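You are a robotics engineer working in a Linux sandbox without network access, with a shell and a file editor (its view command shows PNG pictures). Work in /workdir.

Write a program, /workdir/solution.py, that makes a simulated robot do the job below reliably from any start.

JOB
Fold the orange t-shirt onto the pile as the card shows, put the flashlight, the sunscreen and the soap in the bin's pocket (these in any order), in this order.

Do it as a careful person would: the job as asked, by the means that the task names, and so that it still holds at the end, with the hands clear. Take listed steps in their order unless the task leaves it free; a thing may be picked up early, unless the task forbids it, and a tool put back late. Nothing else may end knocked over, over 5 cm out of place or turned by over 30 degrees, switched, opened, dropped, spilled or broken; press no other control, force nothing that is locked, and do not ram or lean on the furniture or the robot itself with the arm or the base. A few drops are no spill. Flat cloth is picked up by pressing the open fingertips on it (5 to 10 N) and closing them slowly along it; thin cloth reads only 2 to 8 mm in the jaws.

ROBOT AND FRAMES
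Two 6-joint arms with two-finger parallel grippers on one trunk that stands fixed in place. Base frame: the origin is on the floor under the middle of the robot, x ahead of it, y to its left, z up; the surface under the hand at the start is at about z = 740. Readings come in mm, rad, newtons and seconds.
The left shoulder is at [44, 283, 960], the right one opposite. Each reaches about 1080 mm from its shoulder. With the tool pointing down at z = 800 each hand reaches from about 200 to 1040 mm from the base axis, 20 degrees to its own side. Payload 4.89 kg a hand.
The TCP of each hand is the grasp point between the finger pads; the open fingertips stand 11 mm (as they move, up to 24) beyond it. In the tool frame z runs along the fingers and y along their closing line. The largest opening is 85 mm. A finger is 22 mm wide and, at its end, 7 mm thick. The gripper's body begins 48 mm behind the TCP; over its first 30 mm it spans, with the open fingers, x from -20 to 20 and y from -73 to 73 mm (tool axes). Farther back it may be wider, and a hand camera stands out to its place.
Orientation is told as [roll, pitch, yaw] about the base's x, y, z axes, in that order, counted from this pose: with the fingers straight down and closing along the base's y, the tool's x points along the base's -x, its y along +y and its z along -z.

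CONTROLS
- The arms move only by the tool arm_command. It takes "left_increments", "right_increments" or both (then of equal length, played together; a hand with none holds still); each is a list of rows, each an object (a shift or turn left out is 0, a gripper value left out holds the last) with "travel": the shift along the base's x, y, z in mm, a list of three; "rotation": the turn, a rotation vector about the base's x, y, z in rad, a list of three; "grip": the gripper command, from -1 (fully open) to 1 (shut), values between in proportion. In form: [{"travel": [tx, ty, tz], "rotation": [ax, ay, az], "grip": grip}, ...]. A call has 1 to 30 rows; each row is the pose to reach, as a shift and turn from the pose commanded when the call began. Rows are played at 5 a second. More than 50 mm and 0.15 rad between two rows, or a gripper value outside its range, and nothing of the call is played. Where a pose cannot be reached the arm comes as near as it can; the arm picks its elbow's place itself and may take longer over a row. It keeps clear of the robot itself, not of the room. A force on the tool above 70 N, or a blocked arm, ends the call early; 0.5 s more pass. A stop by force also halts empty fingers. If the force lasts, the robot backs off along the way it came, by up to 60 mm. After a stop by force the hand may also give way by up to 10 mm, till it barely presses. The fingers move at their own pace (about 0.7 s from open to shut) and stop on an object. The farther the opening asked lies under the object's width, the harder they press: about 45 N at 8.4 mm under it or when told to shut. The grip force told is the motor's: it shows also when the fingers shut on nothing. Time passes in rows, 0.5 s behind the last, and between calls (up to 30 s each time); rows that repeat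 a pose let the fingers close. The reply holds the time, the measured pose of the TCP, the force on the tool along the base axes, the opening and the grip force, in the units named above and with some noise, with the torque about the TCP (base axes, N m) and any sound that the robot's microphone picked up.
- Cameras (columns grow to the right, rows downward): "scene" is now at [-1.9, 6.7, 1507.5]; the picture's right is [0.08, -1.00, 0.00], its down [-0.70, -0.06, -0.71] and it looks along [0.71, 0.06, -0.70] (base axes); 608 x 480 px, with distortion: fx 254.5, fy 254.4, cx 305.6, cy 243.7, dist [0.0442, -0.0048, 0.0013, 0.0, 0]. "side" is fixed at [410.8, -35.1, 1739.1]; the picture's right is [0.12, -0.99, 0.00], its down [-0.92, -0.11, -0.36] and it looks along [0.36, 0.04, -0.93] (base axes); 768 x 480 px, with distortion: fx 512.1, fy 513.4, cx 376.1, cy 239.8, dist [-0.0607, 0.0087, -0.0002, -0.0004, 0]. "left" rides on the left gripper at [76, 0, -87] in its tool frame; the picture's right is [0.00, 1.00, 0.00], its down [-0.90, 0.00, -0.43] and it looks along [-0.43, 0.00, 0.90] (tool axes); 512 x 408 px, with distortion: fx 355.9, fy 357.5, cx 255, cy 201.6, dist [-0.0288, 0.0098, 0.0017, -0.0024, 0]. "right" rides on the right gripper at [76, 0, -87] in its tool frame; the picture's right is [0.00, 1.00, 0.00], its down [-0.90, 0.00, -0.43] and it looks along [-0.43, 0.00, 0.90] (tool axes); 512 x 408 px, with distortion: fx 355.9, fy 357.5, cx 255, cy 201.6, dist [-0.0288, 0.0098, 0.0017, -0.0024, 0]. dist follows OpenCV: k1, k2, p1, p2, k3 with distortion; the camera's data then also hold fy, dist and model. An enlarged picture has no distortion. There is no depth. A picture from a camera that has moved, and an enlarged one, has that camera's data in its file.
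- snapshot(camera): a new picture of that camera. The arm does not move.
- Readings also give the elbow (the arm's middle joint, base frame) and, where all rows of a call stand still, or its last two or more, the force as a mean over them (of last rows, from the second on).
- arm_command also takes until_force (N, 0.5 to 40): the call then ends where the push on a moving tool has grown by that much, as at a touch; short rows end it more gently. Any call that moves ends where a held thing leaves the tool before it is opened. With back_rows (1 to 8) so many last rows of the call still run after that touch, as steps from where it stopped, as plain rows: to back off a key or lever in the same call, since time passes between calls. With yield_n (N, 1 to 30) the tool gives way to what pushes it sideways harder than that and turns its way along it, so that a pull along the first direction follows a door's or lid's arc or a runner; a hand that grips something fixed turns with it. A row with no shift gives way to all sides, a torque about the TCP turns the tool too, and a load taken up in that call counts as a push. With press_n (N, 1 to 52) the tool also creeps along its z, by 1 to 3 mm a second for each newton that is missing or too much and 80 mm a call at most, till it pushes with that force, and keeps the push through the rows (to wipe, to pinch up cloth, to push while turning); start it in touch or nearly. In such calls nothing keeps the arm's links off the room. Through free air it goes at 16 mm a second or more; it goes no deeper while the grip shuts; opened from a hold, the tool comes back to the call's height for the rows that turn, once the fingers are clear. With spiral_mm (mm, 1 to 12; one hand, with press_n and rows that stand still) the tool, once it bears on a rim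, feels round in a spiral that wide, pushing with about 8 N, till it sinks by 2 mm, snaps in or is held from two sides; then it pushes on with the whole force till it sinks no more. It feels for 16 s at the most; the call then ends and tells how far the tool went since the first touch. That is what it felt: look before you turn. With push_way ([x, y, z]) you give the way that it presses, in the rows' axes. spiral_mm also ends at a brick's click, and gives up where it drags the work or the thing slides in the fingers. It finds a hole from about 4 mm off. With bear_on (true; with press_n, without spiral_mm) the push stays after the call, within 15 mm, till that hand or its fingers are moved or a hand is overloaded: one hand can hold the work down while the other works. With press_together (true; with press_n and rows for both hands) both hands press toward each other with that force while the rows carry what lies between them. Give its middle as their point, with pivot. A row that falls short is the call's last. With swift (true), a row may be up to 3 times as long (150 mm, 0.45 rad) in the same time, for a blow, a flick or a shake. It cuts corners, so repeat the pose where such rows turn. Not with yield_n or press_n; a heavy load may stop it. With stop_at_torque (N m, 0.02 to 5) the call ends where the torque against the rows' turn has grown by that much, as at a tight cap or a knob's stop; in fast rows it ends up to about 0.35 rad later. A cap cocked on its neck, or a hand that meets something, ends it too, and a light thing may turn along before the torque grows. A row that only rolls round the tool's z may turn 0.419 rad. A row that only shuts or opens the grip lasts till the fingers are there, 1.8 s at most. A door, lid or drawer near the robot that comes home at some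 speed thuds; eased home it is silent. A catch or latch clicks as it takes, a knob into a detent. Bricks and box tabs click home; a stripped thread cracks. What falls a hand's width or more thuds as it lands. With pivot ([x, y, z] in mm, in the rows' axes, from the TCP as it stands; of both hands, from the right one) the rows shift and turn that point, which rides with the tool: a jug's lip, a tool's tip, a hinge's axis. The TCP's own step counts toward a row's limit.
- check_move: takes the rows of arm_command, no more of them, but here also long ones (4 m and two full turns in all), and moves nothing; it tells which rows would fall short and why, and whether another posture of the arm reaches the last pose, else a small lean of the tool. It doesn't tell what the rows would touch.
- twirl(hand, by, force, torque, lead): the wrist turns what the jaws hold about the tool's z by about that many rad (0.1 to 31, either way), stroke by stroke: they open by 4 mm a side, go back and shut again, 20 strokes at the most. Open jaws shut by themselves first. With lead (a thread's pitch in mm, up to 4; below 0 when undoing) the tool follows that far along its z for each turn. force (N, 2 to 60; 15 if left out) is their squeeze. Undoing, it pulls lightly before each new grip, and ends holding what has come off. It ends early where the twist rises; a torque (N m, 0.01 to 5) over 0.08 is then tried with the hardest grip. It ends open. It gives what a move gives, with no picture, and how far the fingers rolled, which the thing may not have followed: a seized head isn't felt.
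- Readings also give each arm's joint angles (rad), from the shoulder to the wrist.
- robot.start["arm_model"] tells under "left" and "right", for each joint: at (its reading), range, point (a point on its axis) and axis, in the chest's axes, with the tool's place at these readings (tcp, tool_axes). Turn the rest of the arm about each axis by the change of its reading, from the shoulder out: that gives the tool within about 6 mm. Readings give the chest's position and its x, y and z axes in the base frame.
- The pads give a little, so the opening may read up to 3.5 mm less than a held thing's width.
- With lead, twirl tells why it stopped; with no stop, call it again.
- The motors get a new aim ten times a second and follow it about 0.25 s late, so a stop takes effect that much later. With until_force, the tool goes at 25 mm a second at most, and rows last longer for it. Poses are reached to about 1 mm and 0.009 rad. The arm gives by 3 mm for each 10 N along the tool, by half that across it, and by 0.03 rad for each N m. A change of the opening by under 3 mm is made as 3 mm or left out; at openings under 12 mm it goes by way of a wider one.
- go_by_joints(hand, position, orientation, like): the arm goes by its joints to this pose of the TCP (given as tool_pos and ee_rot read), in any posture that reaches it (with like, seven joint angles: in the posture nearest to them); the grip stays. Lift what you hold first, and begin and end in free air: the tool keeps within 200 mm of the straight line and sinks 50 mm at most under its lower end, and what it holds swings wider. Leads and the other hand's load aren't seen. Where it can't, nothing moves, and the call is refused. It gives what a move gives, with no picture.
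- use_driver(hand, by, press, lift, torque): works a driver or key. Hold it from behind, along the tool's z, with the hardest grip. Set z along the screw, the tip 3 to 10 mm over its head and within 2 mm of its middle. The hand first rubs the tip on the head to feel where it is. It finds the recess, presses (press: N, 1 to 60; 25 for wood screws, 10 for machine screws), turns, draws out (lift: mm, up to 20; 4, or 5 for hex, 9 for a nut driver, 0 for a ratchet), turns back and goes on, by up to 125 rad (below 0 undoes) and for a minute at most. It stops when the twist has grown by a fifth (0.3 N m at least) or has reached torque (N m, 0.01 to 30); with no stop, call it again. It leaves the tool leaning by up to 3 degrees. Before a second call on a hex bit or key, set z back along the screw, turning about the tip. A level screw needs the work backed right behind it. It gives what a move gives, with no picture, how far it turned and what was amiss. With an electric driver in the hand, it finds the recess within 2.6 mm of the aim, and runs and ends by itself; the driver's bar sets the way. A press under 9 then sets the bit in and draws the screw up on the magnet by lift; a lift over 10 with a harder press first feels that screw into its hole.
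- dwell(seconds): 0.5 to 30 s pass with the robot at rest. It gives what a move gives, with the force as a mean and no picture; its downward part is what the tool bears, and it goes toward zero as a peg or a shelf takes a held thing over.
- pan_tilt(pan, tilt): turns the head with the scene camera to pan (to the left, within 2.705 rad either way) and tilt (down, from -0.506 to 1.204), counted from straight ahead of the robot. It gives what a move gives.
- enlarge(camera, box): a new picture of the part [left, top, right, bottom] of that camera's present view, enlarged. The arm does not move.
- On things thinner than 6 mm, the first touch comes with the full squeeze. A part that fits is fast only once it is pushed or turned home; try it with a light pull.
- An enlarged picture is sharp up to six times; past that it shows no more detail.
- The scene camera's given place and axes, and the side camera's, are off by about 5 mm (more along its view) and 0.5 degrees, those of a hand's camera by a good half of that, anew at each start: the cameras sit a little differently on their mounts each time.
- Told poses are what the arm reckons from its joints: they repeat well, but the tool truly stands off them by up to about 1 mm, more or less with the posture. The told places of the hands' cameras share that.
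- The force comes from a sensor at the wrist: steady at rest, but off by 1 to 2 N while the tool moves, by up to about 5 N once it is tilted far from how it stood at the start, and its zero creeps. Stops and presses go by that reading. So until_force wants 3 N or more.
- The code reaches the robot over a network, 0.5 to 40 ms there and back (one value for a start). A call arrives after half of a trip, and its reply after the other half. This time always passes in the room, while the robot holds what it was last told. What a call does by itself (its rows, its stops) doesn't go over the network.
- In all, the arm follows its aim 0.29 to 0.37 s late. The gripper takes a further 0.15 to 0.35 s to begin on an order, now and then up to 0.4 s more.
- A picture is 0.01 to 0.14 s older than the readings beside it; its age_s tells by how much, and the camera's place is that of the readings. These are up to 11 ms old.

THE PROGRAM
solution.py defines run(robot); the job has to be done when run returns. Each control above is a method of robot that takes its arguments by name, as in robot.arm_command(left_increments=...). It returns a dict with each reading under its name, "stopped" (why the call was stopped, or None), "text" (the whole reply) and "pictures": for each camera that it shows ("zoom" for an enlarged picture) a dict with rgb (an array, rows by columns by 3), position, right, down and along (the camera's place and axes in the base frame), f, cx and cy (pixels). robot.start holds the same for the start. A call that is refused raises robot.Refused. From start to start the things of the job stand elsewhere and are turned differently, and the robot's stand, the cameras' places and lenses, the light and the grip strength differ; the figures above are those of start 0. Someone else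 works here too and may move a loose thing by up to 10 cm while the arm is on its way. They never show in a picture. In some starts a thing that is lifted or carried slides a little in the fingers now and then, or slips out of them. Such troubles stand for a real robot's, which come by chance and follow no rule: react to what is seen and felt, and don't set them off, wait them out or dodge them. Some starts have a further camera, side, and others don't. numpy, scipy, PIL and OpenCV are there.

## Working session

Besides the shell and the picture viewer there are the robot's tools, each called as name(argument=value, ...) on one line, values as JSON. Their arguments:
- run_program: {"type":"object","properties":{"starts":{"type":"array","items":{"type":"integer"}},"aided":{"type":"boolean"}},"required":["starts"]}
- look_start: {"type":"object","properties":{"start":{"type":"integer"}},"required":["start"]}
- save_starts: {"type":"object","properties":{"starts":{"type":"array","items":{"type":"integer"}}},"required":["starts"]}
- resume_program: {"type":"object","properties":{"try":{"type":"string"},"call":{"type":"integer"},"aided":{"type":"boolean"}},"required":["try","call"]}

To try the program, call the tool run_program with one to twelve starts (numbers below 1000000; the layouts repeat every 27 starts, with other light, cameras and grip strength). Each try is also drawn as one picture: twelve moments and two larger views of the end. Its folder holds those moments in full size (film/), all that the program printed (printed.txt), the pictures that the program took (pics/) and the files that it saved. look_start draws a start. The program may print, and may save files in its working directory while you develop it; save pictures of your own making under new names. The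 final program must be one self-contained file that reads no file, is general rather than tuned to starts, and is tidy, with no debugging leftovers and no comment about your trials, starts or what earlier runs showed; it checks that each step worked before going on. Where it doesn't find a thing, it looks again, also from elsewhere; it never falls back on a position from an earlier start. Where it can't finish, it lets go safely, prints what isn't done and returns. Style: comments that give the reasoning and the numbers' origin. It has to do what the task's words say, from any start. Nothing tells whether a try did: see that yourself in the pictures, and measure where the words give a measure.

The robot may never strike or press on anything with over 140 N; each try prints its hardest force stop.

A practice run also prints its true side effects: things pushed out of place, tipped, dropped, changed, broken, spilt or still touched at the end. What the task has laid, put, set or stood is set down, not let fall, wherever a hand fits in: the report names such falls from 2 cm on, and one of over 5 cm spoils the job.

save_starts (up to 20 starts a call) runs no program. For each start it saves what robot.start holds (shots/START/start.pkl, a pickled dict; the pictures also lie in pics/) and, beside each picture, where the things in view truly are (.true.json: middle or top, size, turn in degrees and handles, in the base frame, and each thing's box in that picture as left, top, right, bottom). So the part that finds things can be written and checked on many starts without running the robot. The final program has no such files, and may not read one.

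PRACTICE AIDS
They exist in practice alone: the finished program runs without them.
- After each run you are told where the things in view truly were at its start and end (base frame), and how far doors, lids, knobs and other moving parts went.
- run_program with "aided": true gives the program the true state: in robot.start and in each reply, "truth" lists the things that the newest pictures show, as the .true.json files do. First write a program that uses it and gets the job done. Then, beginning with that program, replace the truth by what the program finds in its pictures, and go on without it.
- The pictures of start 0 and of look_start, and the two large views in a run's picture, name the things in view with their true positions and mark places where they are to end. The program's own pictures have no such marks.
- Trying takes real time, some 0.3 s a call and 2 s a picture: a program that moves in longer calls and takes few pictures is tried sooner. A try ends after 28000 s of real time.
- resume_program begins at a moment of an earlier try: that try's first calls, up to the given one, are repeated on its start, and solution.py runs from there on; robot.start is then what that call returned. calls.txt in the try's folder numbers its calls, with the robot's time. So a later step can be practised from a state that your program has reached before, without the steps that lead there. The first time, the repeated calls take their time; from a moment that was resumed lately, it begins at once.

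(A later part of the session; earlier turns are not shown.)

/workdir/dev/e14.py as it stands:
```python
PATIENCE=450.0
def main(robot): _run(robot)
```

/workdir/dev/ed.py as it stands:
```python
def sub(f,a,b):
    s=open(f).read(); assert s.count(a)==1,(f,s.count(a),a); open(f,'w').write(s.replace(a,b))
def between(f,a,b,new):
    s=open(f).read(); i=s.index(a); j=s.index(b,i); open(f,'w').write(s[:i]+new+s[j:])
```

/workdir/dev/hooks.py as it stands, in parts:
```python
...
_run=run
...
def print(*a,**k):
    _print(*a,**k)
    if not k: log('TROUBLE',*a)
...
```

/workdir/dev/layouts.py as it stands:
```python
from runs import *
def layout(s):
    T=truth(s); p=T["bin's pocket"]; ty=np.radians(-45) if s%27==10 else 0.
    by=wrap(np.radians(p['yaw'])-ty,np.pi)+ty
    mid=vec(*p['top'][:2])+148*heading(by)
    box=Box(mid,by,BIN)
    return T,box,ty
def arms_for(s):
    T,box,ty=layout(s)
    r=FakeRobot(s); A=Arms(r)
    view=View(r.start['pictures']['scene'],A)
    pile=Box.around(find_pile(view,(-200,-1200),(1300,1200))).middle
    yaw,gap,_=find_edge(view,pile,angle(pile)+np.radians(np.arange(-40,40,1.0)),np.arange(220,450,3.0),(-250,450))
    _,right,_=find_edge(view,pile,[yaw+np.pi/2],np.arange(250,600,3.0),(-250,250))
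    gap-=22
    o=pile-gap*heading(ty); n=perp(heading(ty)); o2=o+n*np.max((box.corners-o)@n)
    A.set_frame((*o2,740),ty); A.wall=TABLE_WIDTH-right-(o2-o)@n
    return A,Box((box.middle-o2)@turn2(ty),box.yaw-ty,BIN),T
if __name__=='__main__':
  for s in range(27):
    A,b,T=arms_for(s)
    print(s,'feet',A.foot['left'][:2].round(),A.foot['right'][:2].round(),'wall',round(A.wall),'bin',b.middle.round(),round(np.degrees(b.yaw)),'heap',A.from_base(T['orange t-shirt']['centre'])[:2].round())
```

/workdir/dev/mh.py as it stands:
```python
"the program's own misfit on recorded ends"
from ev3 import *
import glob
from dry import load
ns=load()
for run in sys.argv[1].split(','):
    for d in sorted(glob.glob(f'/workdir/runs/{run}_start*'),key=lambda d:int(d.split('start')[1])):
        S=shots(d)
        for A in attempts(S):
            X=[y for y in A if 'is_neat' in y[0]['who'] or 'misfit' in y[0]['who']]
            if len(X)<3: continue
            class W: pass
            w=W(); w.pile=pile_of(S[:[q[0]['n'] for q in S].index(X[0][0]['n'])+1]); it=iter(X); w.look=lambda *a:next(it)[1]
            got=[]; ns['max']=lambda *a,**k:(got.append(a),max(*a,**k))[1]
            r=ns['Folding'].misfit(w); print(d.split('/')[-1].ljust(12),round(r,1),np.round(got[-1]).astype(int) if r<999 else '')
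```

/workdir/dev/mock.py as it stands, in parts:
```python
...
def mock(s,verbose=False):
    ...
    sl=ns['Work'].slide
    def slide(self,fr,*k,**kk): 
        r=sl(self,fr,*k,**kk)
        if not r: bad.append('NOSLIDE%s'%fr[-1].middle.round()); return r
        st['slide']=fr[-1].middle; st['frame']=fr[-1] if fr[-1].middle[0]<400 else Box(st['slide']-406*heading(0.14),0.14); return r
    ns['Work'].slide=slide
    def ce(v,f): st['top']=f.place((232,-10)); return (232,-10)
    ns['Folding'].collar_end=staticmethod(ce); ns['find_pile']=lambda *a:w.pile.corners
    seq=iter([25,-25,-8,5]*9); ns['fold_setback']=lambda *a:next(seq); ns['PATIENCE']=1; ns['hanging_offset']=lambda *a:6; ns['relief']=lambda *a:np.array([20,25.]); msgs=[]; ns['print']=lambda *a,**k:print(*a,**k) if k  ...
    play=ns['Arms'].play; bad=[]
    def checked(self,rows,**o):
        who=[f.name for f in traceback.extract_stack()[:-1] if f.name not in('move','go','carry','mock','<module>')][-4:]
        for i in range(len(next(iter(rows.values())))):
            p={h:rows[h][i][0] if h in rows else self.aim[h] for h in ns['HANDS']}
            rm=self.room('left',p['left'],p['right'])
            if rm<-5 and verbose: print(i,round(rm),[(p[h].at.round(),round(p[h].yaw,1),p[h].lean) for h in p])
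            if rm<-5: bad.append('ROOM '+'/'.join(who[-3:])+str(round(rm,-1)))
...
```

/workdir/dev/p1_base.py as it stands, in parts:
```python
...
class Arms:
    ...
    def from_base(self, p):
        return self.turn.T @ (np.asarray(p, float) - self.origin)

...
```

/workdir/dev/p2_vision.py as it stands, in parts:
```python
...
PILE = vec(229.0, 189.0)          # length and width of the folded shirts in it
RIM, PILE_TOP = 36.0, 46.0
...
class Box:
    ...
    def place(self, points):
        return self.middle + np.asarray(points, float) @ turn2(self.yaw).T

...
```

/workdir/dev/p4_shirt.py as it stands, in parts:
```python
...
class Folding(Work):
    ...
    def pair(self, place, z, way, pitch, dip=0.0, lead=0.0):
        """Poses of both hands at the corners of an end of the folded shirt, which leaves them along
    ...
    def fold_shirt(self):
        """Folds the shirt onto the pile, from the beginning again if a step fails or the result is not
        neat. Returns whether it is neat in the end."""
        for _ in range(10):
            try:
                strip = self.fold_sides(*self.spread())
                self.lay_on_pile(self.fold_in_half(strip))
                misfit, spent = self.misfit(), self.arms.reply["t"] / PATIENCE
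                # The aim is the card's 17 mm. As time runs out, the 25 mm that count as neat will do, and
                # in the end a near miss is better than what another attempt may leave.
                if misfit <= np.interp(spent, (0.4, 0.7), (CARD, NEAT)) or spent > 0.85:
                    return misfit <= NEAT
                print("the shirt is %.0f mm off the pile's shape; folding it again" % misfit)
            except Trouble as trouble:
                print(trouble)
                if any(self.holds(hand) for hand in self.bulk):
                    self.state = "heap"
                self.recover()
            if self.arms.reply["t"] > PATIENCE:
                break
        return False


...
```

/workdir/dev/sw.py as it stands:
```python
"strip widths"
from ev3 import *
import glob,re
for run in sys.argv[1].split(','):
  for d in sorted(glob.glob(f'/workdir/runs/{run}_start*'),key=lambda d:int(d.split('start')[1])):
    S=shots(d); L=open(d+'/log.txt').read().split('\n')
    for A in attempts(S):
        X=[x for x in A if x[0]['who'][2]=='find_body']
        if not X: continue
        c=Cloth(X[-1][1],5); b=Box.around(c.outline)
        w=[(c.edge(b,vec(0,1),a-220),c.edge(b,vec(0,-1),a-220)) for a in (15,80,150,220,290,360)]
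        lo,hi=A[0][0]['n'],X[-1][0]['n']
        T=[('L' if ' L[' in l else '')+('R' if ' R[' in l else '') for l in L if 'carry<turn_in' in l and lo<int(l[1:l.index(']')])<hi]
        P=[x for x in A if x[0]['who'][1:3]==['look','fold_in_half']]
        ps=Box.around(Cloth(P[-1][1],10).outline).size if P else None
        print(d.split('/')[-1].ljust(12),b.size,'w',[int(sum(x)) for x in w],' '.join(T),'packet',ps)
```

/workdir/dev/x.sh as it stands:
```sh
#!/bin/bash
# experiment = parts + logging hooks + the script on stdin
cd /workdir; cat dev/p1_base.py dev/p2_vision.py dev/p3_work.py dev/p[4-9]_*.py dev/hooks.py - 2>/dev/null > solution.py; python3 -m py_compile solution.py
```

```bash
cd /workdir/dev; python3 - <<'EOF'
from ed import *
sub('p4_shirt.py','''        neat. Returns whether it is neat in the end."""
''','''        neat. Returns whether it is neat in the end."""
        try:
            self.pair(self.pile.place((PILE[0] / 2, 0)), PILE_TOP + 42, self.pile.yaw, 1.9)
        except Trouble:
            print("it takes both hands to lay the shirt on the pile, and one does not reach there")
            return False
''')
EOF
cat > e16.py <<'EOF'
PATIENCE=640.0
_mf=Folding.misfit; _K=[0]
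def _forced(self):
    r=_mf(self); _K[0]+=1
    return 99.0 if _K[0]==1 and self.arms.reply['t']<400 else min(r,1.0)
Folding.misfit=_forced
def main(robot): _run(robot)
EOF
./x.sh < e14.py; python3 mh.py 022,025; python3 mock.py 2>&1 | cut -c1-150
```

```text
022_start40  11.1 [ 2  3  1 11  1  8 11  5  3 -4 -8 -7  6  6  3  9  3]
022_start42  11.6 [ 1  3 12  3 10  1  7  4 -1  8  1 -3  4  5  8  6  0]
022_start43  10.0 [ 2  5 10  1  8  3 -1  0  1  0 -1 -1  8  5 10  8  3]
022_start45  25.4 [ 15   3  25   7  11  10  -5 -11 -13   3  -4  -6  -3   1   5   9   0]
022_start47  21.2 [  3  10  11  11   9  21   6   3  -1   9  -4 -11 -10  -4   0   6   1]
022_start49  10.5 [10  4  6  8  4  4  3 -3 -9 10  8 10 -1  2  5 10  5]
022_start51  13.8 [ 5  6  9  0 14  6  5  7  7  4  0  2 10  6  8  6  3]
022_start52  13.3 [ 11   0   7  13   4  13  -6 -10  -9   3  -5 -12   1   4   4  12   8]
022_start53  8.0 [ 2  3  7  5  4  2  6  2 -2 -3 -2 -3  3  7  8  4  3]
025_start4   19.1 [ 6  2 13  2 19  0  6  7  7  9  2 -2  2  5  7 12  1]
025_start7   21.8 [ 4  9 18  3 22  6  8  4  5 -2 -1  0 15 10 11 15  5]
025_start7   12.8 [ 1  2  1  2  2  0 10  4  1 13  8  4 -1 -1  3 10  5]
025_start8   14.5 [ 2  4  8  0 10  4 12  8  3 14  4  0 -4 -3 -3  4  6]
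025_start9   13.2 [ 3  3 10  4 13  2  3  6 10  8  6  6  4  2 -2  9  2]
025_start14  16.0 [  1   3   9  13  10  16   1   3   6 -12 -13  -7   4  -3  -2  10  13]
025_start17  17.9 [  6   1   0  15   6  16   7   9  10  -9  -8 -15   4   4  18   4   3]
025_start19  19.2 [ 3  4 11  7  8  3  6  0 -3 19 11  7 -3  1  1 14  2]
025_start20  9.1 [ 2  6  9  2  7  4  9  4 -1  8 -1 -1  6  8  8  6  6]
025_start21  16.0 [10  3  6  1 16  4 13 11 13  3  1  0 -1 -3 -1  8  0]
025_start22  11.3 [ 4  3  0  3  4  1  8  6  5 11  6  4 -2  0  3  4  0]
025_start23  18.8 [  1   7   3  13   2   6  15   8   1  13  -1 -12   9  13  19  15   3]
025_start25  9.3 [4 4 5 1 9 6 6 4 7 4 2 3 9 5 5 6 2]
0 False(Trouble("the shirt will not lie on the pile's edge"),) t=165 cpu 2.3 turns 2 touch 5 lay_on_pile/bite:l
1 True t=150 cpu 2.2 turns 2 touch 5 
2 False(Trouble("the shirt will not lie on the pile's edge"),) t=164 cpu 2.2 turns 2 touch 5 
3 True t=153 cpu 2.3 turns 2 touch 5 
4 True t=153 cpu 1.8 turns 2 touch 5 
5 True t=153 cpu 1.8 turns 2 touch 5 
6 True t=151 cpu 2.0 turns 2 touch 5 
7 False(Trouble("the shirt will not lie on the pile's edge"),) t=169 cpu 2.3 turns 3 touch 5 
8 True t=163 cpu 2.5 turns 2 touch 6 lay_on_pile/bite:l turn_in/pinch/touch:r
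9 True t=156 cpu 2.3 turns 2 touch 5 fold_in_half/bite:l
10 False('it takes both hands to lay the shirt on the pile, and one does not reach there',) t=0 cpu 0.0 turns 0 touch 0 
11 False(Trouble("the shirt will not lie on the pile's edge"),) t=165 cpu 2.5 turns 2 touch 5 
12 True t=153 cpu 2.1 turns 2 touch 5 
13 True t=160 cpu 2.3 turns 3 touch 5 fold_in_half/bite:l fold_in_half:l lay_on_pile/bite:l
14 False(Trouble("the shirt will not lie on the pile's edge"),) t=171 cpu 2.2 turns 3 touch 5 fold_in_half:l slide/slide/touch:r
15 False(Trouble("the shirt will not lie on the pile's edge"),) t=164 cpu 2.5 turns 2 touch 5 
16 True t=155 cpu 2.4 turns 2 touch 5 
17 False(Trouble("the shirt will not lie on the pile's edge"),) t=171 cpu 2.2 turns 3 touch 5 fold_in_half/bite:l fold_in_half:l lay_on_pile/bite:l
18 True t=154 cpu 2.3 turns 2 touch 5 
19 False(Trouble("the shirt will not lie on the pile's edge"),) t=165 cpu 2.3 turns 2 touch 5 
20 True t=161 cpu 2.2 turns 2 touch 6 
21 True t=160 cpu 2.2 turns 3 touch 5 fold_in_half:l
22 True t=167 cpu 2.5 turns 3 touch 6 fold_in_half/bite:l fold_in_half:l turn_in/pinch/touch:r
23 True t=152 cpu 2.0 turns 2 touch 5 
24 False(Trouble("the shirt will not lie on the pile's edge"),) t=170 cpu 2.3 turns 3 touch 5 fold_in_half:l
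25 True t=154 cpu 2.6 turns 2 touch 5 
26 True t=152 cpu 2.6 turns 2 touch 5 spread/take_hem/lay_diagonal:l take_hem/lay_diagonal/let_go:l
```

```bash
cd /workdir/dev; sed -i 's/\[25,-25,-8,5\]/[25,-25,-8,8]/' mock.py; python3 mock.py 0,2,7,14,17 2>&1 | cut -c1-150; ./x.sh < e16.py; mkdir -p old/v26; cp p[1-6]_*.py old/v26
```

```text
0 True t=155 cpu 2.5 turns 2 touch 5 lay_on_pile/bite:l
2 True t=153 cpu 2.5 turns 2 touch 5 
7 True t=158 cpu 2.3 turns 3 touch 5 
14 True t=160 cpu 2.4 turns 3 touch 5 fold_in_half:l slide/slide/touch:r
17 True t=161 cpu 2.3 turns 3 touch 5 fold_in_half/bite:l fold_in_half:l lay_on_pile/bite:l
```

run_program(starts=[41,44,48,51,27,28,29,30,32,33,38,39], aided=true)

```text
start 41: the program ran to its end; ended at 748 s after 374 calls; force stops 0; side effects: none; picture: runs/026_start41/film.png
truly, at the start (base frame, mm): orange t-shirt middle [872.0, 489.0, 766.0], its own corners (two of the hem, then the upper outer ends) [[890.0, 482.0, 741.0], [857.0, 541.0, 741.0], [836.0, 577.0, 745.0], [936.0, 414.0, 741.0]], the middle of its top edge [875.0, 604.0, 741.0], 24% lying open; flashlight middle [890.0, -156.0, 755.0], turned -85.0 degrees; bin's pocket top [672.0, 139.0, 744.0], turned 167.0 degrees; sunscreen middle [761.0, -177.0, 787.0], turned -80.0 degrees; soap middle [659.0, -124.0, 754.0], turned -62.0 degrees; camp bin middle [817.0, 107.0, 758.0], turned -103.0 degrees
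truly, at the end (base frame, mm): orange t-shirt middle [857.0, 99.0, 799.0], its own corners (two of the hem, then the upper outer ends) [[963.0, 100.0, 807.0], [940.0, 59.0, 795.0], [871.0, 146.0, 794.0], [888.0, 64.0, 798.0]], the middle of its top edge [915.0, 75.0, 812.0], 27% lying open; flashlight middle [660.0, 77.0, 759.0], turned -30.0 degrees; bin's pocket top [672.0, 139.0, 744.0], turned 167.0 degrees; sunscreen middle [697.0, 243.0, 791.0], turned -12.0 degrees; soap middle [683.0, 177.0, 758.0], turned -12.0 degrees
the shirt is 99 mm off the pile's shape; folding it again
the right hand cannot get at the shirt
the shirt does not lie face down with its hem nearest
done

start 44: the program ran to its end; ended at 741 s after 351 calls; force stops 0; side effects: none; picture: runs/026_start44/film.png
truly, at the start (base frame, mm): orange t-shirt middle [813.0, 389.0, 766.0], its own corners (two of the hem, then the upper outer ends) [[832.0, 386.0, 741.0], [786.0, 435.0, 741.0], [756.0, 465.0, 745.0], [894.0, 332.0, 741.0]], the middle of its top edge [787.0, 501.0, 741.0], 24% lying open; flashlight middle [887.0, -221.0, 755.0], turned -5.0 degrees; bin's pocket top [675.0, 78.0, 744.0], turned -178.0 degrees; sunscreen middle [715.0, -335.0, 787.0], turned 34.0 degrees; soap middle [718.0, -214.0, 754.0], turned 179.0 degrees; camp bin middle [823.0, 83.0, 758.0], turned -88.0 degrees; folded green t-shirt middle [876.0, 81.0, 775.0], turned -87.0 degrees; folded green t-shirt middle [876.0, 86.0, 754.0], turned -90.0 degrees
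truly, at the end (base frame, mm): orange t-shirt middle [875.0, 465.0, 746.0], its own corners (two of the hem, then the upper outer ends) [[614.0, 508.0, 742.0], [822.0, 582.0, 741.0], [1130.0, 538.0, 747.0], [735.0, 276.0, 746.0]], the middle of its top edge [919.0, 458.0, 746.0], 67% lying open; flashlight middle [675.0, 4.0, 759.0], turned -23.0 degrees; bin's pocket top [675.0, 78.0, 744.0], turned -178.0 degrees; sunscreen middle [671.0, 178.0, 791.0], turned 2.0 degrees; soap middle [673.0, 114.0, 758.0], turned -179.0 degrees
the shirt is 99 mm off the pile's shape; folding it again
the shirt does not lie face down with its hem nearest
the fingers met nothing
the shirt does not lie face down with its hem nearest
the shirt does not lie face down with its hem nearest
the right hand cannot get at the shirt
the shirt does not lie face down with its hem nearest
not done: the shirt is not folded neatly on the pile

start 48: the program ran to its end; ended at 742 s after 370 calls; force stops 0; side effects: none; picture: runs/026_start48/film.png
truly, at the start (base frame, mm): orange t-shirt middle [795.0, 401.0, 766.0], its own corners (two of the hem, then the upper outer ends) [[813.0, 394.0, 741.0], [780.0, 452.0, 741.0], [758.0, 488.0, 745.0], [861.0, 326.0, 741.0]], the middle of its top edge [796.0, 515.0, 741.0], 24% lying open; flashlight middle [897.0, -155.0, 755.0], turned -33.0 degrees; bin's pocket top [694.0, 84.0, 744.0], turned -176.0 degrees; sunscreen middle [812.0, -107.0, 787.0], turned -101.0 degrees; soap middle [669.0, -168.0, 754.0], turned 52.0 degrees; camp bin middle [841.0, 95.0, 758.0], turned -86.0 degrees; folded green t-shirt middle [894.0, 96.0, 775.0], turned -85.0 degrees; folded green t-shirt middle [895.0, 103.0, 754.0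], turned -87.0 degrees
truly, at the end (base frame, mm): orange t-shirt middle [876.0, 466.0, 746.0], its own corners (two of the hem, then the upper outer ends) [[986.0, 690.0, 753.0], [679.0, 614.0, 747.0], [651.0, 377.0, 749.0], [1115.0, 378.0, 747.0]], the middle of its top edge [875.0, 302.0, 742.0], 85% lying open; flashlight middle [697.0, 24.0, 759.0], turned -25.0 degrees; bin's pocket top [694.0, 85.0, 744.0], turned -176.0 degrees; sunscreen middle [684.0, 192.0, 791.0], turned -176.0 degrees; soap middle [692.0, 127.0, 758.0], turned -176.0 degrees
the shirt is 99 mm off the pile's shape; folding it again
the shirt does not lie face down with its hem nearest
the right hand cannot get at the shirt
the shirt does not lie face down with its hem nearest
the right hand cannot get at the shirt
the right hand cannot get at the shirt
the shirt does not lie face down with its hem nearest
not done: the shirt is not folded neatly on the pile

start 51: the program ran to its end; ended at 577 s after 282 calls; force stops 0; side effects: none; picture: runs/026_start51/film.png
truly, at the start (base frame, mm): orange t-shirt middle [898.0, 396.0, 766.0], its own corners (two of the hem, then the upper outer ends) [[917.0, 397.0, 741.0], [863.0, 436.0, 741.0], [828.0, 459.0, 745.0], [989.0, 357.0, 741.0]], the middle of its top edge [850.0, 500.0, 741.0], 24% lying open; flashlight middle [865.0, -131.0, 755.0], turned -8.0 degrees; bin's pocket top [711.0, 93.0, 744.0], turned 176.0 degrees; sunscreen middle [810.0, -299.0, 787.0], turned 63.0 degrees; soap middle [741.0, -127.0, 754.0], turned 113.0 degrees
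truly, at the end (base frame, mm): orange t-shirt middle [893.0, 85.0, 799.0], its own corners (two of the hem, then the upper outer ends) [[1010.0, 111.0, 806.0], [989.0, 60.0, 794.0], [898.0, 131.0, 797.0], [874.0, 130.0, 801.0]], the middle of its top edge [993.0, 81.0, 792.0], 27% lying open; flashlight middle [700.0, 27.0, 759.0], turned -22.0 degrees; bin's pocket top [709.0, 93.0, 744.0], turned 176.0 degrees; sunscreen middle [712.0, 200.0, 791.0], turned -3.0 degrees; soap middle [706.0, 135.0, 758.0], turned 176.0 degrees
the shirt is 99 mm off the pile's shape; folding it again
done

start 27: the program ran to its end; ended at 788 s after 374 calls; force stops 0; side effects: none; picture: runs/026_start27/film.png
truly, at the start (base frame, mm): orange t-shirt middle [921.0, 360.0, 766.0], its own corners (two of the hem, then the upper outer ends) [[939.0, 356.0, 741.0], [899.0, 409.0, 741.0], [873.0, 443.0, 745.0], [995.0, 295.0, 741.0]], the middle of its top edge [908.0, 475.0, 741.0], 24% lying open; flashlight middle [763.0, -334.0, 755.0], turned -36.0 degrees; bin's pocket top [674.0, 46.0, 744.0], turned 170.0 degrees; sunscreen middle [883.0, -295.0, 787.0], turned -111.0 degrees; soap middle [758.0, -204.0, 754.0], turned -84.0 degrees; camp bin middle [819.0, 21.0, 758.0], turned -100.0 degrees; folded green t-shirt middle [871.0, 9.0, 775.0], turned -99.0 degrees
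truly, at the end (base frame, mm): orange t-shirt middle [794.0, 458.0, 763.0], its own corners (two of the hem, then the upper outer ends) [[874.0, 474.0, 742.0], [908.0, 442.0, 744.0], [789.0, 490.0, 749.0], [682.0, 391.0, 741.0]], the middle of its top edge [742.0, 534.0, 742.0], 29% lying open; flashlight middle [657.0, -22.0, 759.0], turned -21.0 degrees; bin's pocket top [671.0, 47.0, 744.0], turned 170.0 degrees; sunscreen middle [685.0, 149.0, 791.0], turned 169.0 degrees; soap middle [673.0, 87.0, 758.0], turned -10.0 degrees
the shirt is 99 mm off the pile's shape; folding it again
the shirt does not lie face down with its hem nearest
the fingers met nothing
the right hand cannot get at the shirt
the shirt does not lie face down with its hem nearest
the right hand cannot get at the shirt
the right hand cannot get at the shirt
not done: the shirt is not folded neatly on the pile

start 28: the program ran to its end; ended at 870 s after 422 calls; force stops 11, the hardest at 96 N; side effects: none; picture: runs/026_start28/film.png
truly, at the start (base frame, mm): orange t-shirt middle [932.0, 203.0, 766.0], its own corners (two of the hem, then the upper outer ends) [[947.0, 192.0, 741.0], [929.0, 256.0, 741.0], [917.0, 296.0, 745.0], [977.0, 115.0, 741.0]], the middle of its top edge [961.0, 314.0, 741.0], 23% lying open; flashlight middle [922.0, -415.0, 755.0], turned 94.0 degrees; bin's pocket top [701.0, -131.0, 744.0], turned -177.0 degrees; sunscreen middle [907.0, -311.0, 787.0], turned -160.0 degrees; soap middle [736.0, -391.0, 754.0], turned -66.0 degrees
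truly, at the end (base frame, mm): orange t-shirt middle [810.0, 153.0, 748.0], its own corners (two of the hem, then the upper outer ends) [[604.0, 119.0, 720.0], [589.0, 193.0, 731.0], [908.0, 201.0, 759.0], [948.0, 88.0, 754.0]], the middle of its top edge [996.0, 165.0, 744.0], 47% lying open; flashlight middle [701.0, -196.0, 759.0], turned 171.0 degrees; bin's pocket top [701.0, -131.0, 744.0], turned -177.0 degrees; sunscreen middle [696.0, -30.0, 791.0], turned -177.0 degrees; soap middle [697.0, -93.0, 758.0], turned 3.0 degrees
the move was stopped: stopped in row 2 (left hand): the force on the tool passed its limit at 91 N (the readings are from after the stop); the commanded pose is now the measured one
the shirt does not lie face down with its hem nearest
the shirt does not lie face down with its hem nearest
the right hand cannot get at the shirt
the shirt does not lie face down with its hem nearest
the hands met something at the table's edge
the move was stopped: stopped in row 2 (left hand): the force on the tool passed its limit at 94 N (the readings are from after the stop); the commanded pose is now the measured one
not done: the shirt is not folded neatly on the pile

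start 29: the program ran to its end; ended at 776 s after 383 calls; force stops 0; side effects: none; picture: runs/026_start29/film.png
truly, at the start (base frame, mm): orange t-shirt middle [939.0, 279.0, 766.0], its own corners (two of the hem, then the upper outer ends) [[957.0, 277.0, 741.0], [912.0, 326.0, 741.0], [883.0, 356.0, 745.0], [1018.0, 221.0, 741.0]], the middle of its top edge [914.0, 392.0, 741.0], 24% lying open; flashlight middle [948.0, -303.0, 755.0], turned 61.0 degrees; bin's pocket top [724.0, -33.0, 744.0], turned 168.0 degrees; sunscreen middle [867.0, -358.0, 787.0], turned 44.0 degrees; soap middle [736.0, -376.0, 754.0], turned -57.0 degrees
truly, at the end (base frame, mm): orange t-shirt middle [899.0, -70.0, 799.0], its own corners (two of the hem, then the upper outer ends) [[1008.0, -14.0, 793.0], [967.0, -129.0, 793.0], [926.0, -45.0, 790.0], [883.0, -93.0, 795.0]], the middle of its top edge [971.0, -104.0, 806.0], 29% lying open; flashlight middle [713.0, -99.0, 759.0], turned 18.0 degrees; bin's pocket top [724.0, -33.0, 744.0], turned 168.0 degrees; sunscreen middle [747.0, 66.0, 791.0], turned -11.0 degrees; soap middle [734.0, -2.0, 758.0], turned -12.0 degrees
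the shirt is 99 mm off the pile's shape; folding it again
the left arm cannot reach [-238.  363.   60.]
the shirt does not lie face down with its hem nearest
done

start 30: the program ran to its end; ended at 692 s after 335 calls; force stops 0; side effects: none; picture: runs/026_start30/film.png
truly, at the start (base frame, mm): orange t-shirt middle [866.0, 328.0, 766.0], its own corners (two of the hem, then the upper outer ends) [[885.0, 325.0, 741.0], [840.0, 374.0, 741.0], [812.0, 405.0, 745.0], [946.0, 269.0, 741.0]], the middle of its top edge [843.0, 440.0, 741.0], 24% lying open; flashlight middle [803.0, -352.0, 755.0], turned -154.0 degrees; bin's pocket top [758.0, -52.0, 744.0], turned -174.0 degrees; sunscreen middle [719.0, -332.0, 787.0], turned 68.0 degrees; soap middle [850.0, -259.0, 754.0], turned 90.0 degrees
truly, at the end (base frame, mm): orange t-shirt middle [949.0, -38.0, 799.0], its own corners (two of the hem, then the upper outer ends) [[1059.0, 25.0, 803.0], [1048.0, -77.0, 802.0], [921.0, -51.0, 790.0], [970.0, -41.0, 806.0]], the middle of its top edge [1045.0, -29.0, 791.0], 28% lying open; flashlight middle [763.0, -123.0, 759.0], turned -148.0 degrees; bin's pocket top [758.0, -52.0, 744.0], turned -174.0 degrees; sunscreen middle [749.0, 49.0, 791.0], turned 6.0 degrees; soap middle [755.0, -16.0, 758.0], turned -174.0 degrees
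the shirt is 99 mm off the pile's shape; folding it again
the shirt does not lie face down with its hem nearest
the shirt does not lie face down with its hem nearest
done

start 32: the program ran to its end; ended at 763 s after 382 calls; force stops 0; side effects: none; picture: runs/026_start32/film.png
truly, at the start (base frame, mm): orange t-shirt middle [874.0, 291.0, 766.0], its own corners (two of the hem, then the upper outer ends) [[893.0, 290.0, 741.0], [843.0, 335.0, 741.0], [811.0, 362.0, 745.0], [959.0, 241.0, 741.0]], the middle of its top edge [839.0, 400.0, 741.0], 24% lying open; flashlight middle [634.0, -334.0, 755.0], turned -159.0 degrees; bin's pocket top [691.0, -151.0, 744.0], turned -176.0 degrees; sunscreen middle [819.0, -326.0, 787.0], turned 97.0 degrees; soap middle [738.0, -378.0, 754.0], turned 107.0 degrees
truly, at the end (base frame, mm): orange t-shirt middle [882.0, 291.0, 747.0], its own corners (two of the hem, then the upper outer ends) [[977.0, 99.0, 743.0], [738.0, 89.0, 749.0], [643.0, 315.0, 742.0], [1088.0, 409.0, 744.0]], the middle of its top edge [858.0, 452.0, 742.0], 77% lying open; flashlight middle [695.0, -226.0, 759.0], turned -159.0 degrees; bin's pocket top [691.0, -151.0, 744.0], turned -176.0 degrees; sunscreen middle [685.0, -54.0, 791.0], turned -176.0 degrees; soap middle [688.0, -118.0, 758.0], turned -176.0 degrees
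the shirt is 99 mm off the pile's shape; folding it again
the shirt does not lie face down with its hem nearest
the shirt does not lie face down with its hem nearest
the folded shirt measures [224. 212.]
the shirt does not lie face down with its hem nearest
not done: the shirt is not folded neatly on the pile

start 33: the program ran to its end; ended at 788 s after 392 calls; force stops 0; side effects: none; picture: runs/026_start33/film.png
truly, at the start (base frame, mm): orange t-shirt middle [927.0, 268.0, 766.0], its own corners (two of the hem, then the upper outer ends) [[943.0, 258.0, 741.0], [919.0, 320.0, 741.0], [903.0, 360.0, 745.0], [980.0, 184.0, 741.0]], the middle of its top edge [945.0, 381.0, 741.0], 24% lying open; flashlight middle [882.0, -323.0, 755.0], turned 139.0 degrees; bin's pocket top [760.0, -98.0, 744.0], turned 176.0 degrees; sunscreen middle [668.0, -264.0, 787.0], turned -83.0 degrees; soap middle [739.0, -356.0, 754.0], turned -75.0 degrees
truly, at the end (base frame, mm): orange t-shirt middle [944.0, -113.0, 800.0], its own corners (two of the hem, then the upper outer ends) [[1038.0, -84.0, 794.0], [1039.0, -157.0, 792.0], [944.0, -170.0, 802.0], [971.0, -112.0, 809.0]], the middle of its top edge [1050.0, -144.0, 794.0], 27% lying open; flashlight middle [765.0, -161.0, 759.0], turned 26.0 degrees; bin's pocket top [761.0, -98.0, 744.0], turned 176.0 degrees; sunscreen middle [770.0, 0.0, 791.0], turned -3.0 degrees; soap middle [769.0, -65.0, 758.0], turned -4.0 degrees
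the shirt is 99 mm off the pile's shape; folding it again
the right hand cannot get at the shirt
the shirt does not lie face down with its hem nearest
the shirt does not lie face down with its hem nearest
the soap does not go into the pocket there
done

start 38: the program ran to its end; ended at 530 s after 267 calls; force stops 0; side effects: none; picture: runs/026_start38/film.png
truly, at the start (base frame, mm): orange t-shirt middle [913.0, 393.0, 766.0], its own corners (two of the hem, then the upper outer ends) [[931.0, 385.0, 741.0], [900.0, 444.0, 741.0], [880.0, 482.0, 745.0], [975.0, 315.0, 741.0]], the middle of its top edge [920.0, 507.0, 741.0], 24% lying open; flashlight middle [926.0, -194.0, 755.0], turned 39.0 degrees; bin's pocket top [692.0, 6.0, 744.0], turned -180.0 degrees; sunscreen middle [623.0, -294.0, 787.0], turned 28.0 degrees; soap middle [755.0, -240.0, 754.0], turned -42.0 degrees
truly, at the end (base frame, mm): orange t-shirt middle [879.0, 2.0, 799.0], its own corners (two of the hem, then the upper outer ends) [[976.0, 31.0, 796.0], [983.0, -43.0, 796.0], [889.0, 26.0, 790.0], [901.0, 51.0, 809.0]], the middle of its top edge [987.0, -8.0, 792.0], 27% lying open; flashlight middle [689.0, -57.0, 759.0], turned 45.0 degrees; bin's pocket top [692.0, 6.0, 744.0], turned -180.0 degrees; sunscreen middle [691.0, 105.0, 791.0], turned 0.0 degrees; soap middle [690.0, 44.0, 758.0], turned 0.0 degrees
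the shirt is 99 mm off the pile's shape; folding it again
done

start 39: the program ran to its end; ended at 788 s after 372 calls; force stops 0; side effects: none; picture: runs/026_start39/film.png
truly, at the start (base frame, mm): orange t-shirt middle [916.0, 324.0, 766.0], its own corners (two of the hem, then the upper outer ends) [[933.0, 316.0, 741.0], [904.0, 376.0, 741.0], [886.0, 414.0, 745.0], [975.0, 245.0, 741.0]], the middle of its top edge [926.0, 439.0, 741.0], 24% lying open; flashlight middle [900.0, -217.0, 755.0], turned -95.0 degrees; bin's pocket top [733.0, -7.0, 744.0], turned -173.0 degrees; sunscreen middle [773.0, -348.0, 787.0], turned 1.0 degrees; soap middle [723.0, -258.0, 754.0], turned -55.0 degrees
truly, at the end (base frame, mm): orange t-shirt middle [923.0, 439.0, 765.0], its own corners (two of the hem, then the upper outer ends) [[951.0, 459.0, 800.0], [908.0, 460.0, 785.0], [834.0, 375.0, 741.0], [894.0, 529.0, 746.0]], the middle of its top edge [812.0, 486.0, 750.0], 21% lying open; flashlight middle [743.0, -81.0, 759.0], turned -15.0 degrees; bin's pocket top [733.0, -7.0, 744.0], turned -173.0 degrees; sunscreen middle [719.0, 91.0, 791.0], turned 6.0 degrees; soap middle [730.0, 26.0, 758.0], turned 6.0 degrees
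the shirt does not lie flat
the shirt does not lie face down with its hem nearest
the right hand cannot get at the shirt
the shirt does not lie face down with its hem nearest
the right hand cannot get at the shirt
the shirt does not lie face down with its hem nearest
the right hand cannot get at the shirt
the shirt does not lie face down with its hem nearest
the hem is not to be found
not done: the shirt is not folded neatly on the pile
```

```bash
cd /workdir/dev; python3 mh.py 026; python3 mg.py 026 | tail -2;  python3 ev3.py 026 "[41,44,48,51,27,28,29,30,32,33,38]" 4 >/dev/null; grep -n "STOP stopped" ../runs/026_start28/log.txt | cut -c1-200 | head -12
```

```text
[215. 193. 205. 184.   2.   9.   2.   4.  93.  -6.  -0.   1.  38.]
[4. 7. 3. 6. 1. 4. 1. 2. 2. 4. 4. 3. 7.]
92:[65] arm_ carry<fold_in_half<fold_shirt real=1360 t=134.1 L[ -7. 177. -14.] y0.8 l1.08 F[  3.5   2.6 -10. ] w34.8 R[ -7.  73. -14.] y-0.8 l1.10 F[ 4.6  3.1 -2.4] w34.8 STOP stopped in row 2 (left h
94:[66] arm_ let_go<put_down<recover real=1379 t=135.8 R[-4. 76. -6.] y-0.8 l1.08 F[-1.7  1.5  0.9] w47.2 STOP stopped in row 3 (right hand): the force on the tool passed its limit at 96 N (the readin
96:[68] arm_ put_down<recover<fold_shirt real=1415 t=138.9 L[ -6. 176. -14.] y0.8 l1.06 F[ 0.7  1.2 -3.3] w35.2 STOP stopped in row 2 (left hand): the force on the tool passed its limit at 70 N (the r
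97:[69] arm_ let_go<put_down<recover real=1442 t=141.1 L[ -6. 176. -10.] y0.8 l1.04 F[-1.4 -1.8  0.2] w48.4 STOP stopped in row 3 (left hand): the force on the tool passed its limit at 78 N (the readi
418:[298] arm_ bite<fold_in_half<fold_shirt real=6349 t=622.9 L[ -6. 185. -14.] y0.8 l1.08 F[ -2.3   5.2 -15.2] w35.6 R[ -7.  81. -14.] y-0.8 l1.08 F[3.7 5.3 0.3] w35.2 STOP stopped in row 14 (left ha
420:[299] arm_ travel<travel<look real=6363 t=623.8 L[ -7. 183.  -8.] y0.8 l1.06 F[-2.1 -1.8  0.3] w76.0 R[ -6.  82. -14.] y-0.8 l1.05 F[ 4.3  1.3 -1.3] w35.2 STOP stopped in row 2 (left hand): the fo
421:[300] arm_ travel<travel<look real=6375 t=624.7 L[ -7. 184.  18.] y0.8 l1.04 F[-0.9 -0.5  1.5] w41.2 R[ -6.  83. -11.] y-0.8 l1.02 F[-0.3  2.8  1. ] w76.0 STOP stopped in row 3 (right hand): the f
528:[379] arm_ carry<fold_in_half<fold_shirt real=7805 t=794.9 L[ -7. 186. -14.] y0.8 l1.09 F[ 4.4 -0.4 -7.8] w35.2 R[ -6.  83. -13.] y-0.8 l1.10 F[ 6.4  3.9 -0.8] w35.6 STOP stopped in row 2 (left ha
530:[380] arm_ let_go<put_down<recover real=7817 t=796.6 R[-6. 85. -9.] y-0.8 l1.07 F[-1.1  3.   3.5] w50.4 STOP stopped in row 3 (right hand): the force on the tool passed its limit at 73 N (the read
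532:[382] arm_ put_down<recover<fold_shirt real=7838 t=799.8 L[ -6. 185. -14.] y0.8 l1.07 F[ 1.9  0.8 -2.5] w35.6 STOP stopped in row 2 (left hand): the force on the tool passed its limit at 70 N (the
533:[383] arm_ let_go<put_down<recover real=7849 t=801.4 L[ -5. 183.  -9.] y0.8 l1.05 F[-2.7 -1.6  0.2] w50.4 STOP stopped in row 3 (left hand): the force on the tool passed its limit at 85 N (the reaTraceback (most recent call last):
  File "/workdir/dev/mh.py", line 15, in <module>
    r=ns['Folding'].misfit(w); print(d.split('/')[-1].ljust(12),round(r,1),np.round(got[-1]).astype(int) if r<999 else '')
  File "solution.py", line 1852, in _forced
    return 99.0 if _K[0]==1 and self.arms.reply['t']<400 else min(r,1.0)
                                ^^^^^^^^^
AttributeError: 'W' object has no attribute 'arms'
```

View /workdir/view/a.png

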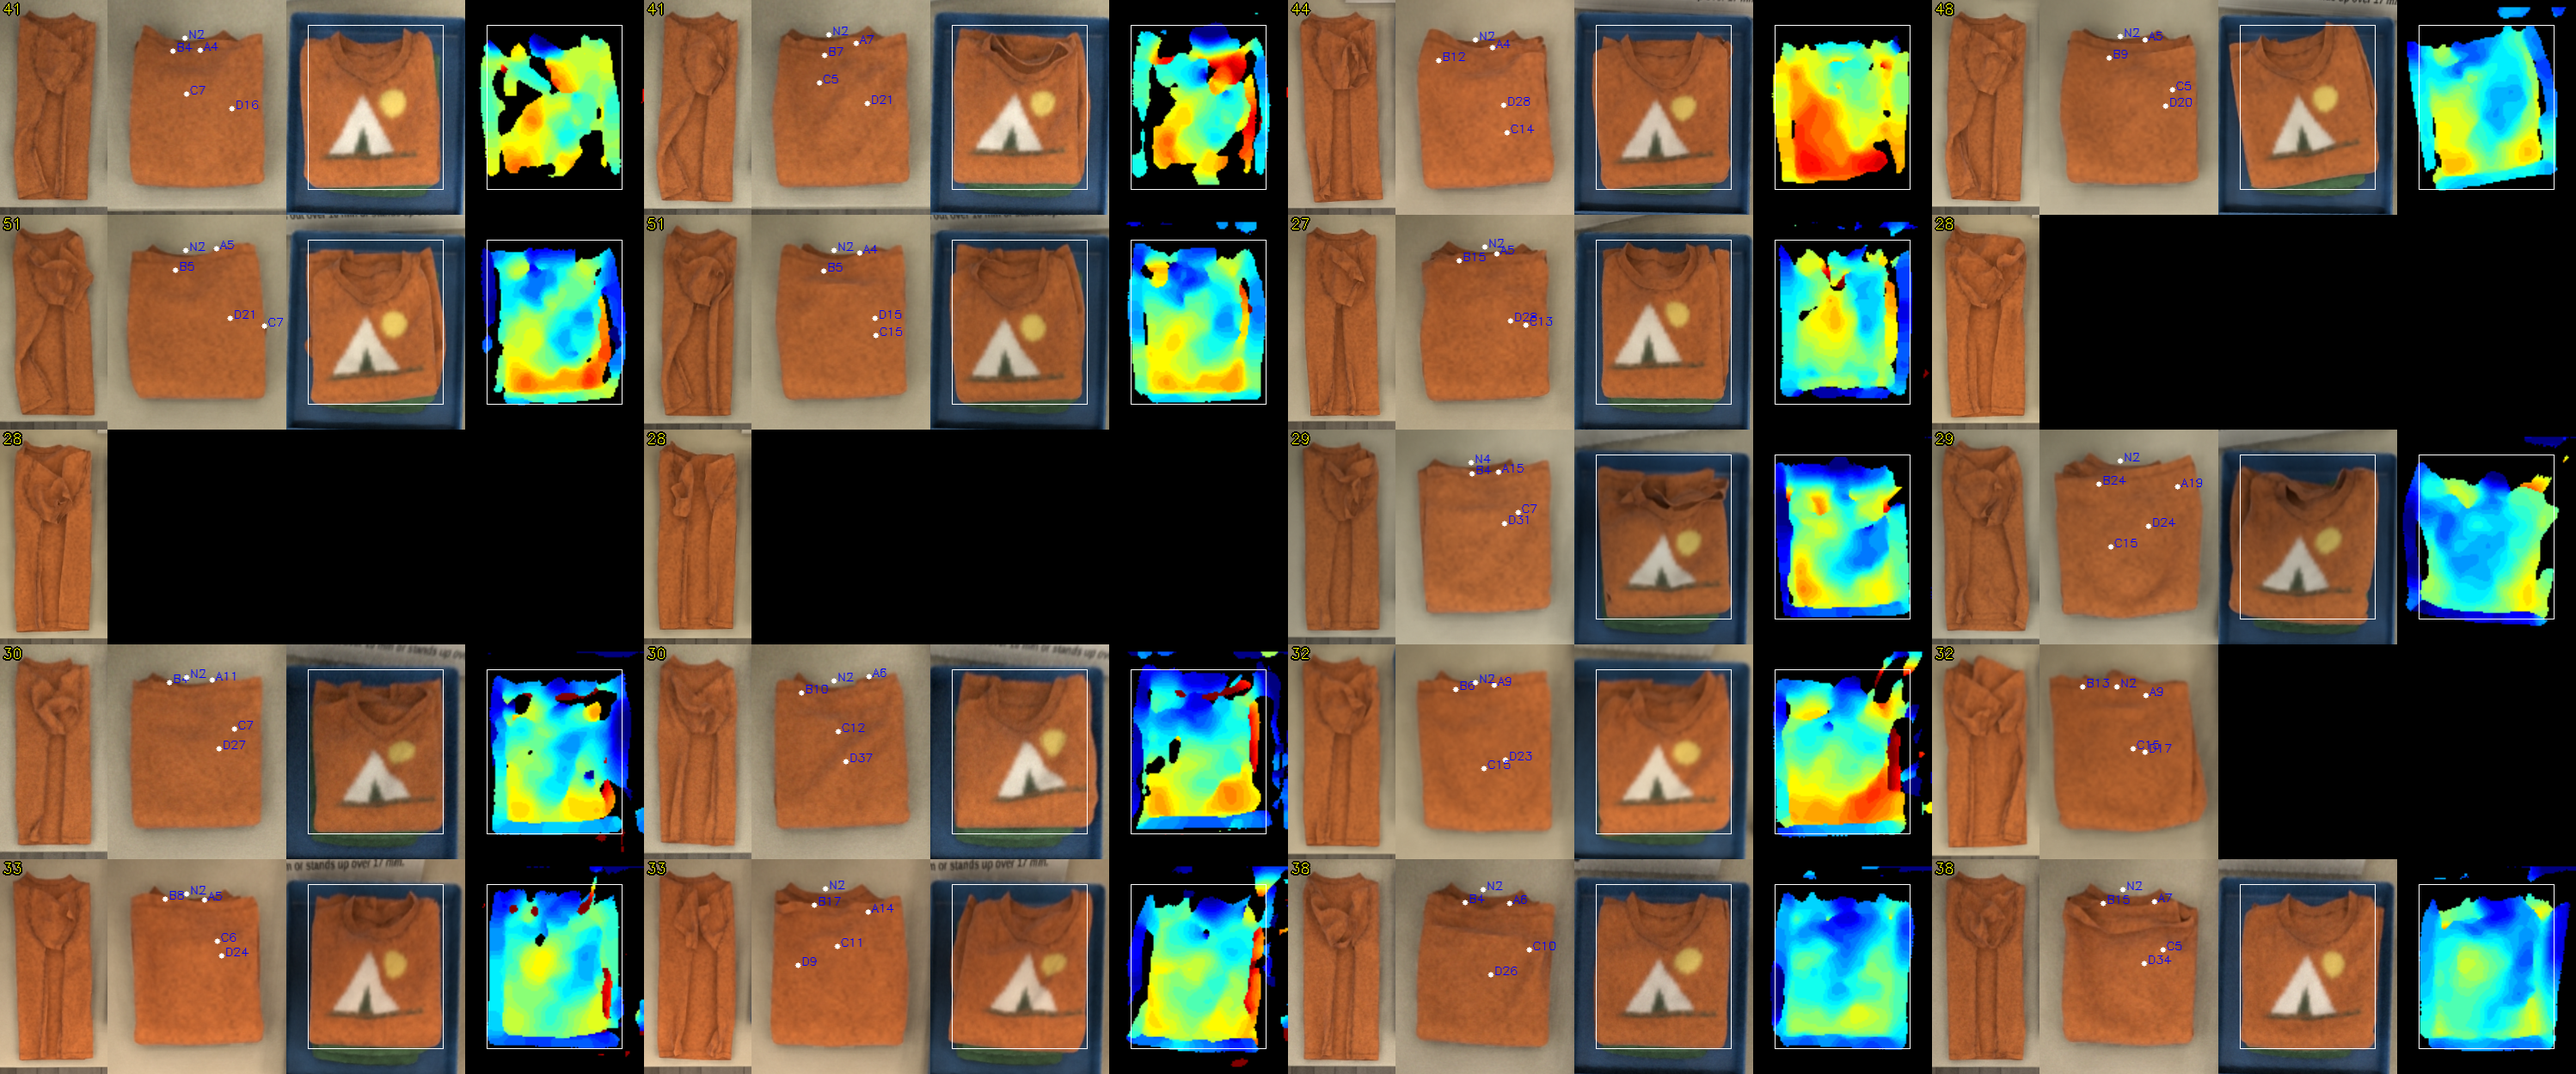

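```bash
cd /workdir/dev; ./x.sh < e14.py; python3 mh.py 026 | cut -c1-100; python3 sw.py 026 | cut -c1-110; cat layouts.py | head -30; python3 - <<'EOF'
import glob,json,numpy as np,layouts
for d in sorted(glob.glob('/workdir/runs/02[256]_start*')):
    s=int(d.split('start')[1]); m=json.loads(open(d+'/meta.jsonl').readlines()[-1]); A,b,T=layouts.arms_for(s%27)
    print(d[14:],s%27,A.from_base(m['origin'])[:2].round(),round(np.degrees(m['yaw']-A.yaw),1),end=' | ')
EOF
```

```text
026_start27  13.2 [ 8  0  5  8 13  8  8  9 10  8  9  8  5  0  0  8  0]
026_start29  18.7 [ 3  0 16  2 19  2  8  5  3 11  6  2  1  6 10  8  6]
026_start29  19.8 [  7   4  17  15  10  20  -7  -5   0 -14 -15 -12   9  -2  -4  10   4]
026_start30  17.4 [ 2  1 15  6 17  5  5  3  3 11  8  7 -1  0  0  9  0]
026_start30  15.0 [  9  15   6   4  15  11  10  10  10   4   4   7 -13 -13  -6  14  10]
026_start32  12.0 [ 1  1  2  1  1  0  5  2 -1  5  2  1  2  1  1 12  6]
026_start33  16.1 [ 3  2 13  3 16  5  4  4  6  3  6  6  2  5  5  6  3]
026_start33  17.8 [ 3  7  9  3  6 10 -2 -2  4 -3  0  8  2  1 -5 10 18]
026_start38  13.0 [ 1  2 12  2 13  1  2  3  7 -1 -1  3  6  3  2  9  5]
026_start38  11.2 [  1  11  11   2  10   9   0  -1   1   3   3   5   0  -5 -10   9   3]
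026_start41  11.3 [  3   4   7  11   9   7   7   5   3  -5 -10 -11   4   5  11   6   0]
026_start41  18.0 [ 8  4  5  1 14  2  9  9 10  2  4  3  4 -4  1 18  0]
026_start44  13.2 [ 0  1 13  6 13  7  9  6  2  5 -3 -5  2  1  1  9  6]
026_start48  20.2 [  2   5   4  15   2  19  20   9   2   7  -5 -13  -4  -2   6   9   5]
026_start51  15.0 [ 1  2 11  3 12  6  9  5  1  8  1 -2  3 -1  7 15 10]
026_start51  10.7 [ 5  3  6  2 11  1  7  5  5  4 -1 -2  9  3  9  8  5]
026_start27  [437. 170.] w [160, 160, 164, 166, 160, 164] LR LR packet [220. 180.]
026_start28  [444. 188.] w [172, 178, 180, 180, 180, 188] LR LR packet None
026_start28  [442. 180.] w [168, 176, 176, 174, 178, 176] LR LR packet None
026_start28  [432. 182.] w [170, 176, 180, 180, 176, 180] LR LR packet None
026_start29  [437. 176.] w [168, 170, 170, 168, 168, 174] LR LR packet [210. 184.]
026_start29  [444. 195.] w [186, 192, 188, 186, 186, 186] L LR packet [228. 204.]
026_start30  [434. 176.] w [166, 174, 176, 172, 170, 174] LR LR packet [212. 184.]
026_start30  [441. 184.] w [168, 174, 176, 180, 180, 178] LR LR packet [213. 188.]
026_start32  [442. 180.] w [170, 176, 176, 174, 174, 178] LR LR packet [222. 186.]
026_start32  [442. 194.] w [180, 182, 184, 182, 186, 192] LR LR packet [224. 212.]
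026_start33  [434. 180.] w [170, 172, 172, 174, 172, 178] LR LR packet [219. 181.]
026_start33  [437. 181.] w [168, 178, 180, 178, 176, 172] LR LR packet [225. 192.]
026_start38  [436. 176.] w [172, 172, 174, 174, 174, 174] LR LR packet [220. 188.]
026_start38  [436. 184.] w [172, 178, 174, 176, 178, 182] LR LR packet [220. 189.]
026_start41  [437. 181.] w [164, 172, 174, 171, 174, 179] LR L L packet [224. 188.]
026_start41  [440. 180.] w [168, 176, 174, 173, 170, 174] LR L L L packet [221. 192.]
026_start44  [439. 176.] w [160, 162, 168, 170, 170, 174] LR LR packet [224. 185.]
026_start48  [435. 179.] w [160, 174, 172, 177, 174, 176] LR L L packet [214. 192.]
026_start51  [433. 186.] w [170, 180, 178, 172, 168, 170] LR L L L packet [216. 192.]
026_start51  [440. 171.] w [154, 164, 162, 166, 162, 170] LR L L packet [216. 182.]
from runs import *
def layout(s):
    T=truth(s); p=T["bin's pocket"]; ty=np.radians(-45) if s%27==10 else 0.
    by=wrap(np.radians(p['yaw'])-ty,np.pi)+ty
    mid=vec(*p['top'][:2])+148*heading(by)
    box=Box(mid,by,BIN)
    return T,box,ty
def arms_for(s):
    T,box,ty=layout(s)
    r=FakeRobot(s); A=Arms(r)
    view=View(r.start['pictures']['scene'],A)
    pile=Box.around(find_pile(view,(-200,-1200),(1300,1200))).middle
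    yaw,gap,_=find_edge(view,pile,angle(pile)+np.radians(np.arange(-40,40,1.0)),np.arange(220,450,3.0),(-250,450))
    _,right,_=find_edge(view,pile,[yaw+np.pi/2],np.arange(250,600,3.0),(-250,250))
    gap-=22
    o=pile-gap*heading(ty); n=perp(heading(ty)); o2=o+n*np.max((box.corners-o)@n)
    A.set_frame((*o2,740),ty); A.wall=TABLE_WIDTH-right-(o2-o)@n
    return A,Box((box.middle-o2)@turn2(ty),box.yaw-ty,BIN),T
if __name__=='__main__':
  for s in range(27):
    A,b,T=arms_for(s)
    print(s,'feet',A.foot['left'][:2].round(),A.foot['right'][:2].round(),'wall',round(A.wall),'bin',b.middle.round(),round(np.degrees(b.yaw)),'heap',A.from_base(T['orange t-shirt']['centre'])[:2].round())
022_start40 13 [-8.  2.] 0.0 | 022_start41 14 [-9.  2.] -0.3 | 022_start42 15 [-2. -2.] -0.3 | 022_start43 16 [-14.  -6.] -0.3 | 022_start45 18 [-17.  -8.] -0.0 | 022_start46 19 [-1. -6.] -0.2 | 022_start47 20 [ 4. -4.] 0.2 | 022_start48 21 [8. 5.] 0.1 | 022_start49 22 [-17.   5.] -0.2 | 022_start51 24 [-15.   3.] 0.1 | 022_start52 25 [-17.  -1.] -0.1 | 022_start53 26 [-20.  -1.] 0.2 | 025_start14 14 [-12.  -0.] -0.3 | 025_start17 17 [-2. -5.] 0.3 | 025_start19 19 [-4.  0.] -0.1 | 025_start20 20 [1. 0.] -0.0 | 025_start21 21 [ 5. -4.] 0.1 | 025_start22 22 [-11.  -1.] 0.1 | 025_start23 23 [-13.   3.] 0.0 | 025_start25 25 [-13.  -3.] 0.4 | 025_start4 4 [-6. -3.] -0.3 | 025_start7 7 [-8.  0.] -0.3 | 025_start8 8 [-2. -0.] -0.0 | 025_start9 9 [-24.  -8.] 0.0 | 026_start27 0 [-10.   2.] -0.1 | 026_start28 1 [-3. -0.] 0.0 | 026_start29 2 [-2. -2.] -0.0 | 026_start30 3 [11. -0.] 0.0 | 026_start32 5 [-13.  -8.] 0.3 | 026_start33 6 [-1. -5.] 0.1 | 026_start38 11 [-8. -2.] 0.2 | 026_start39 12 [-9. -5.] -0.0 | 026_start41 14 [-9.  1.] -0.3 | 026_start44 17 [ 2. -4.] -0.1 | 026_start48 21 [8. 5.] 0.1 |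 026_start51 24 [-16.   4.] -0.1 | 
```

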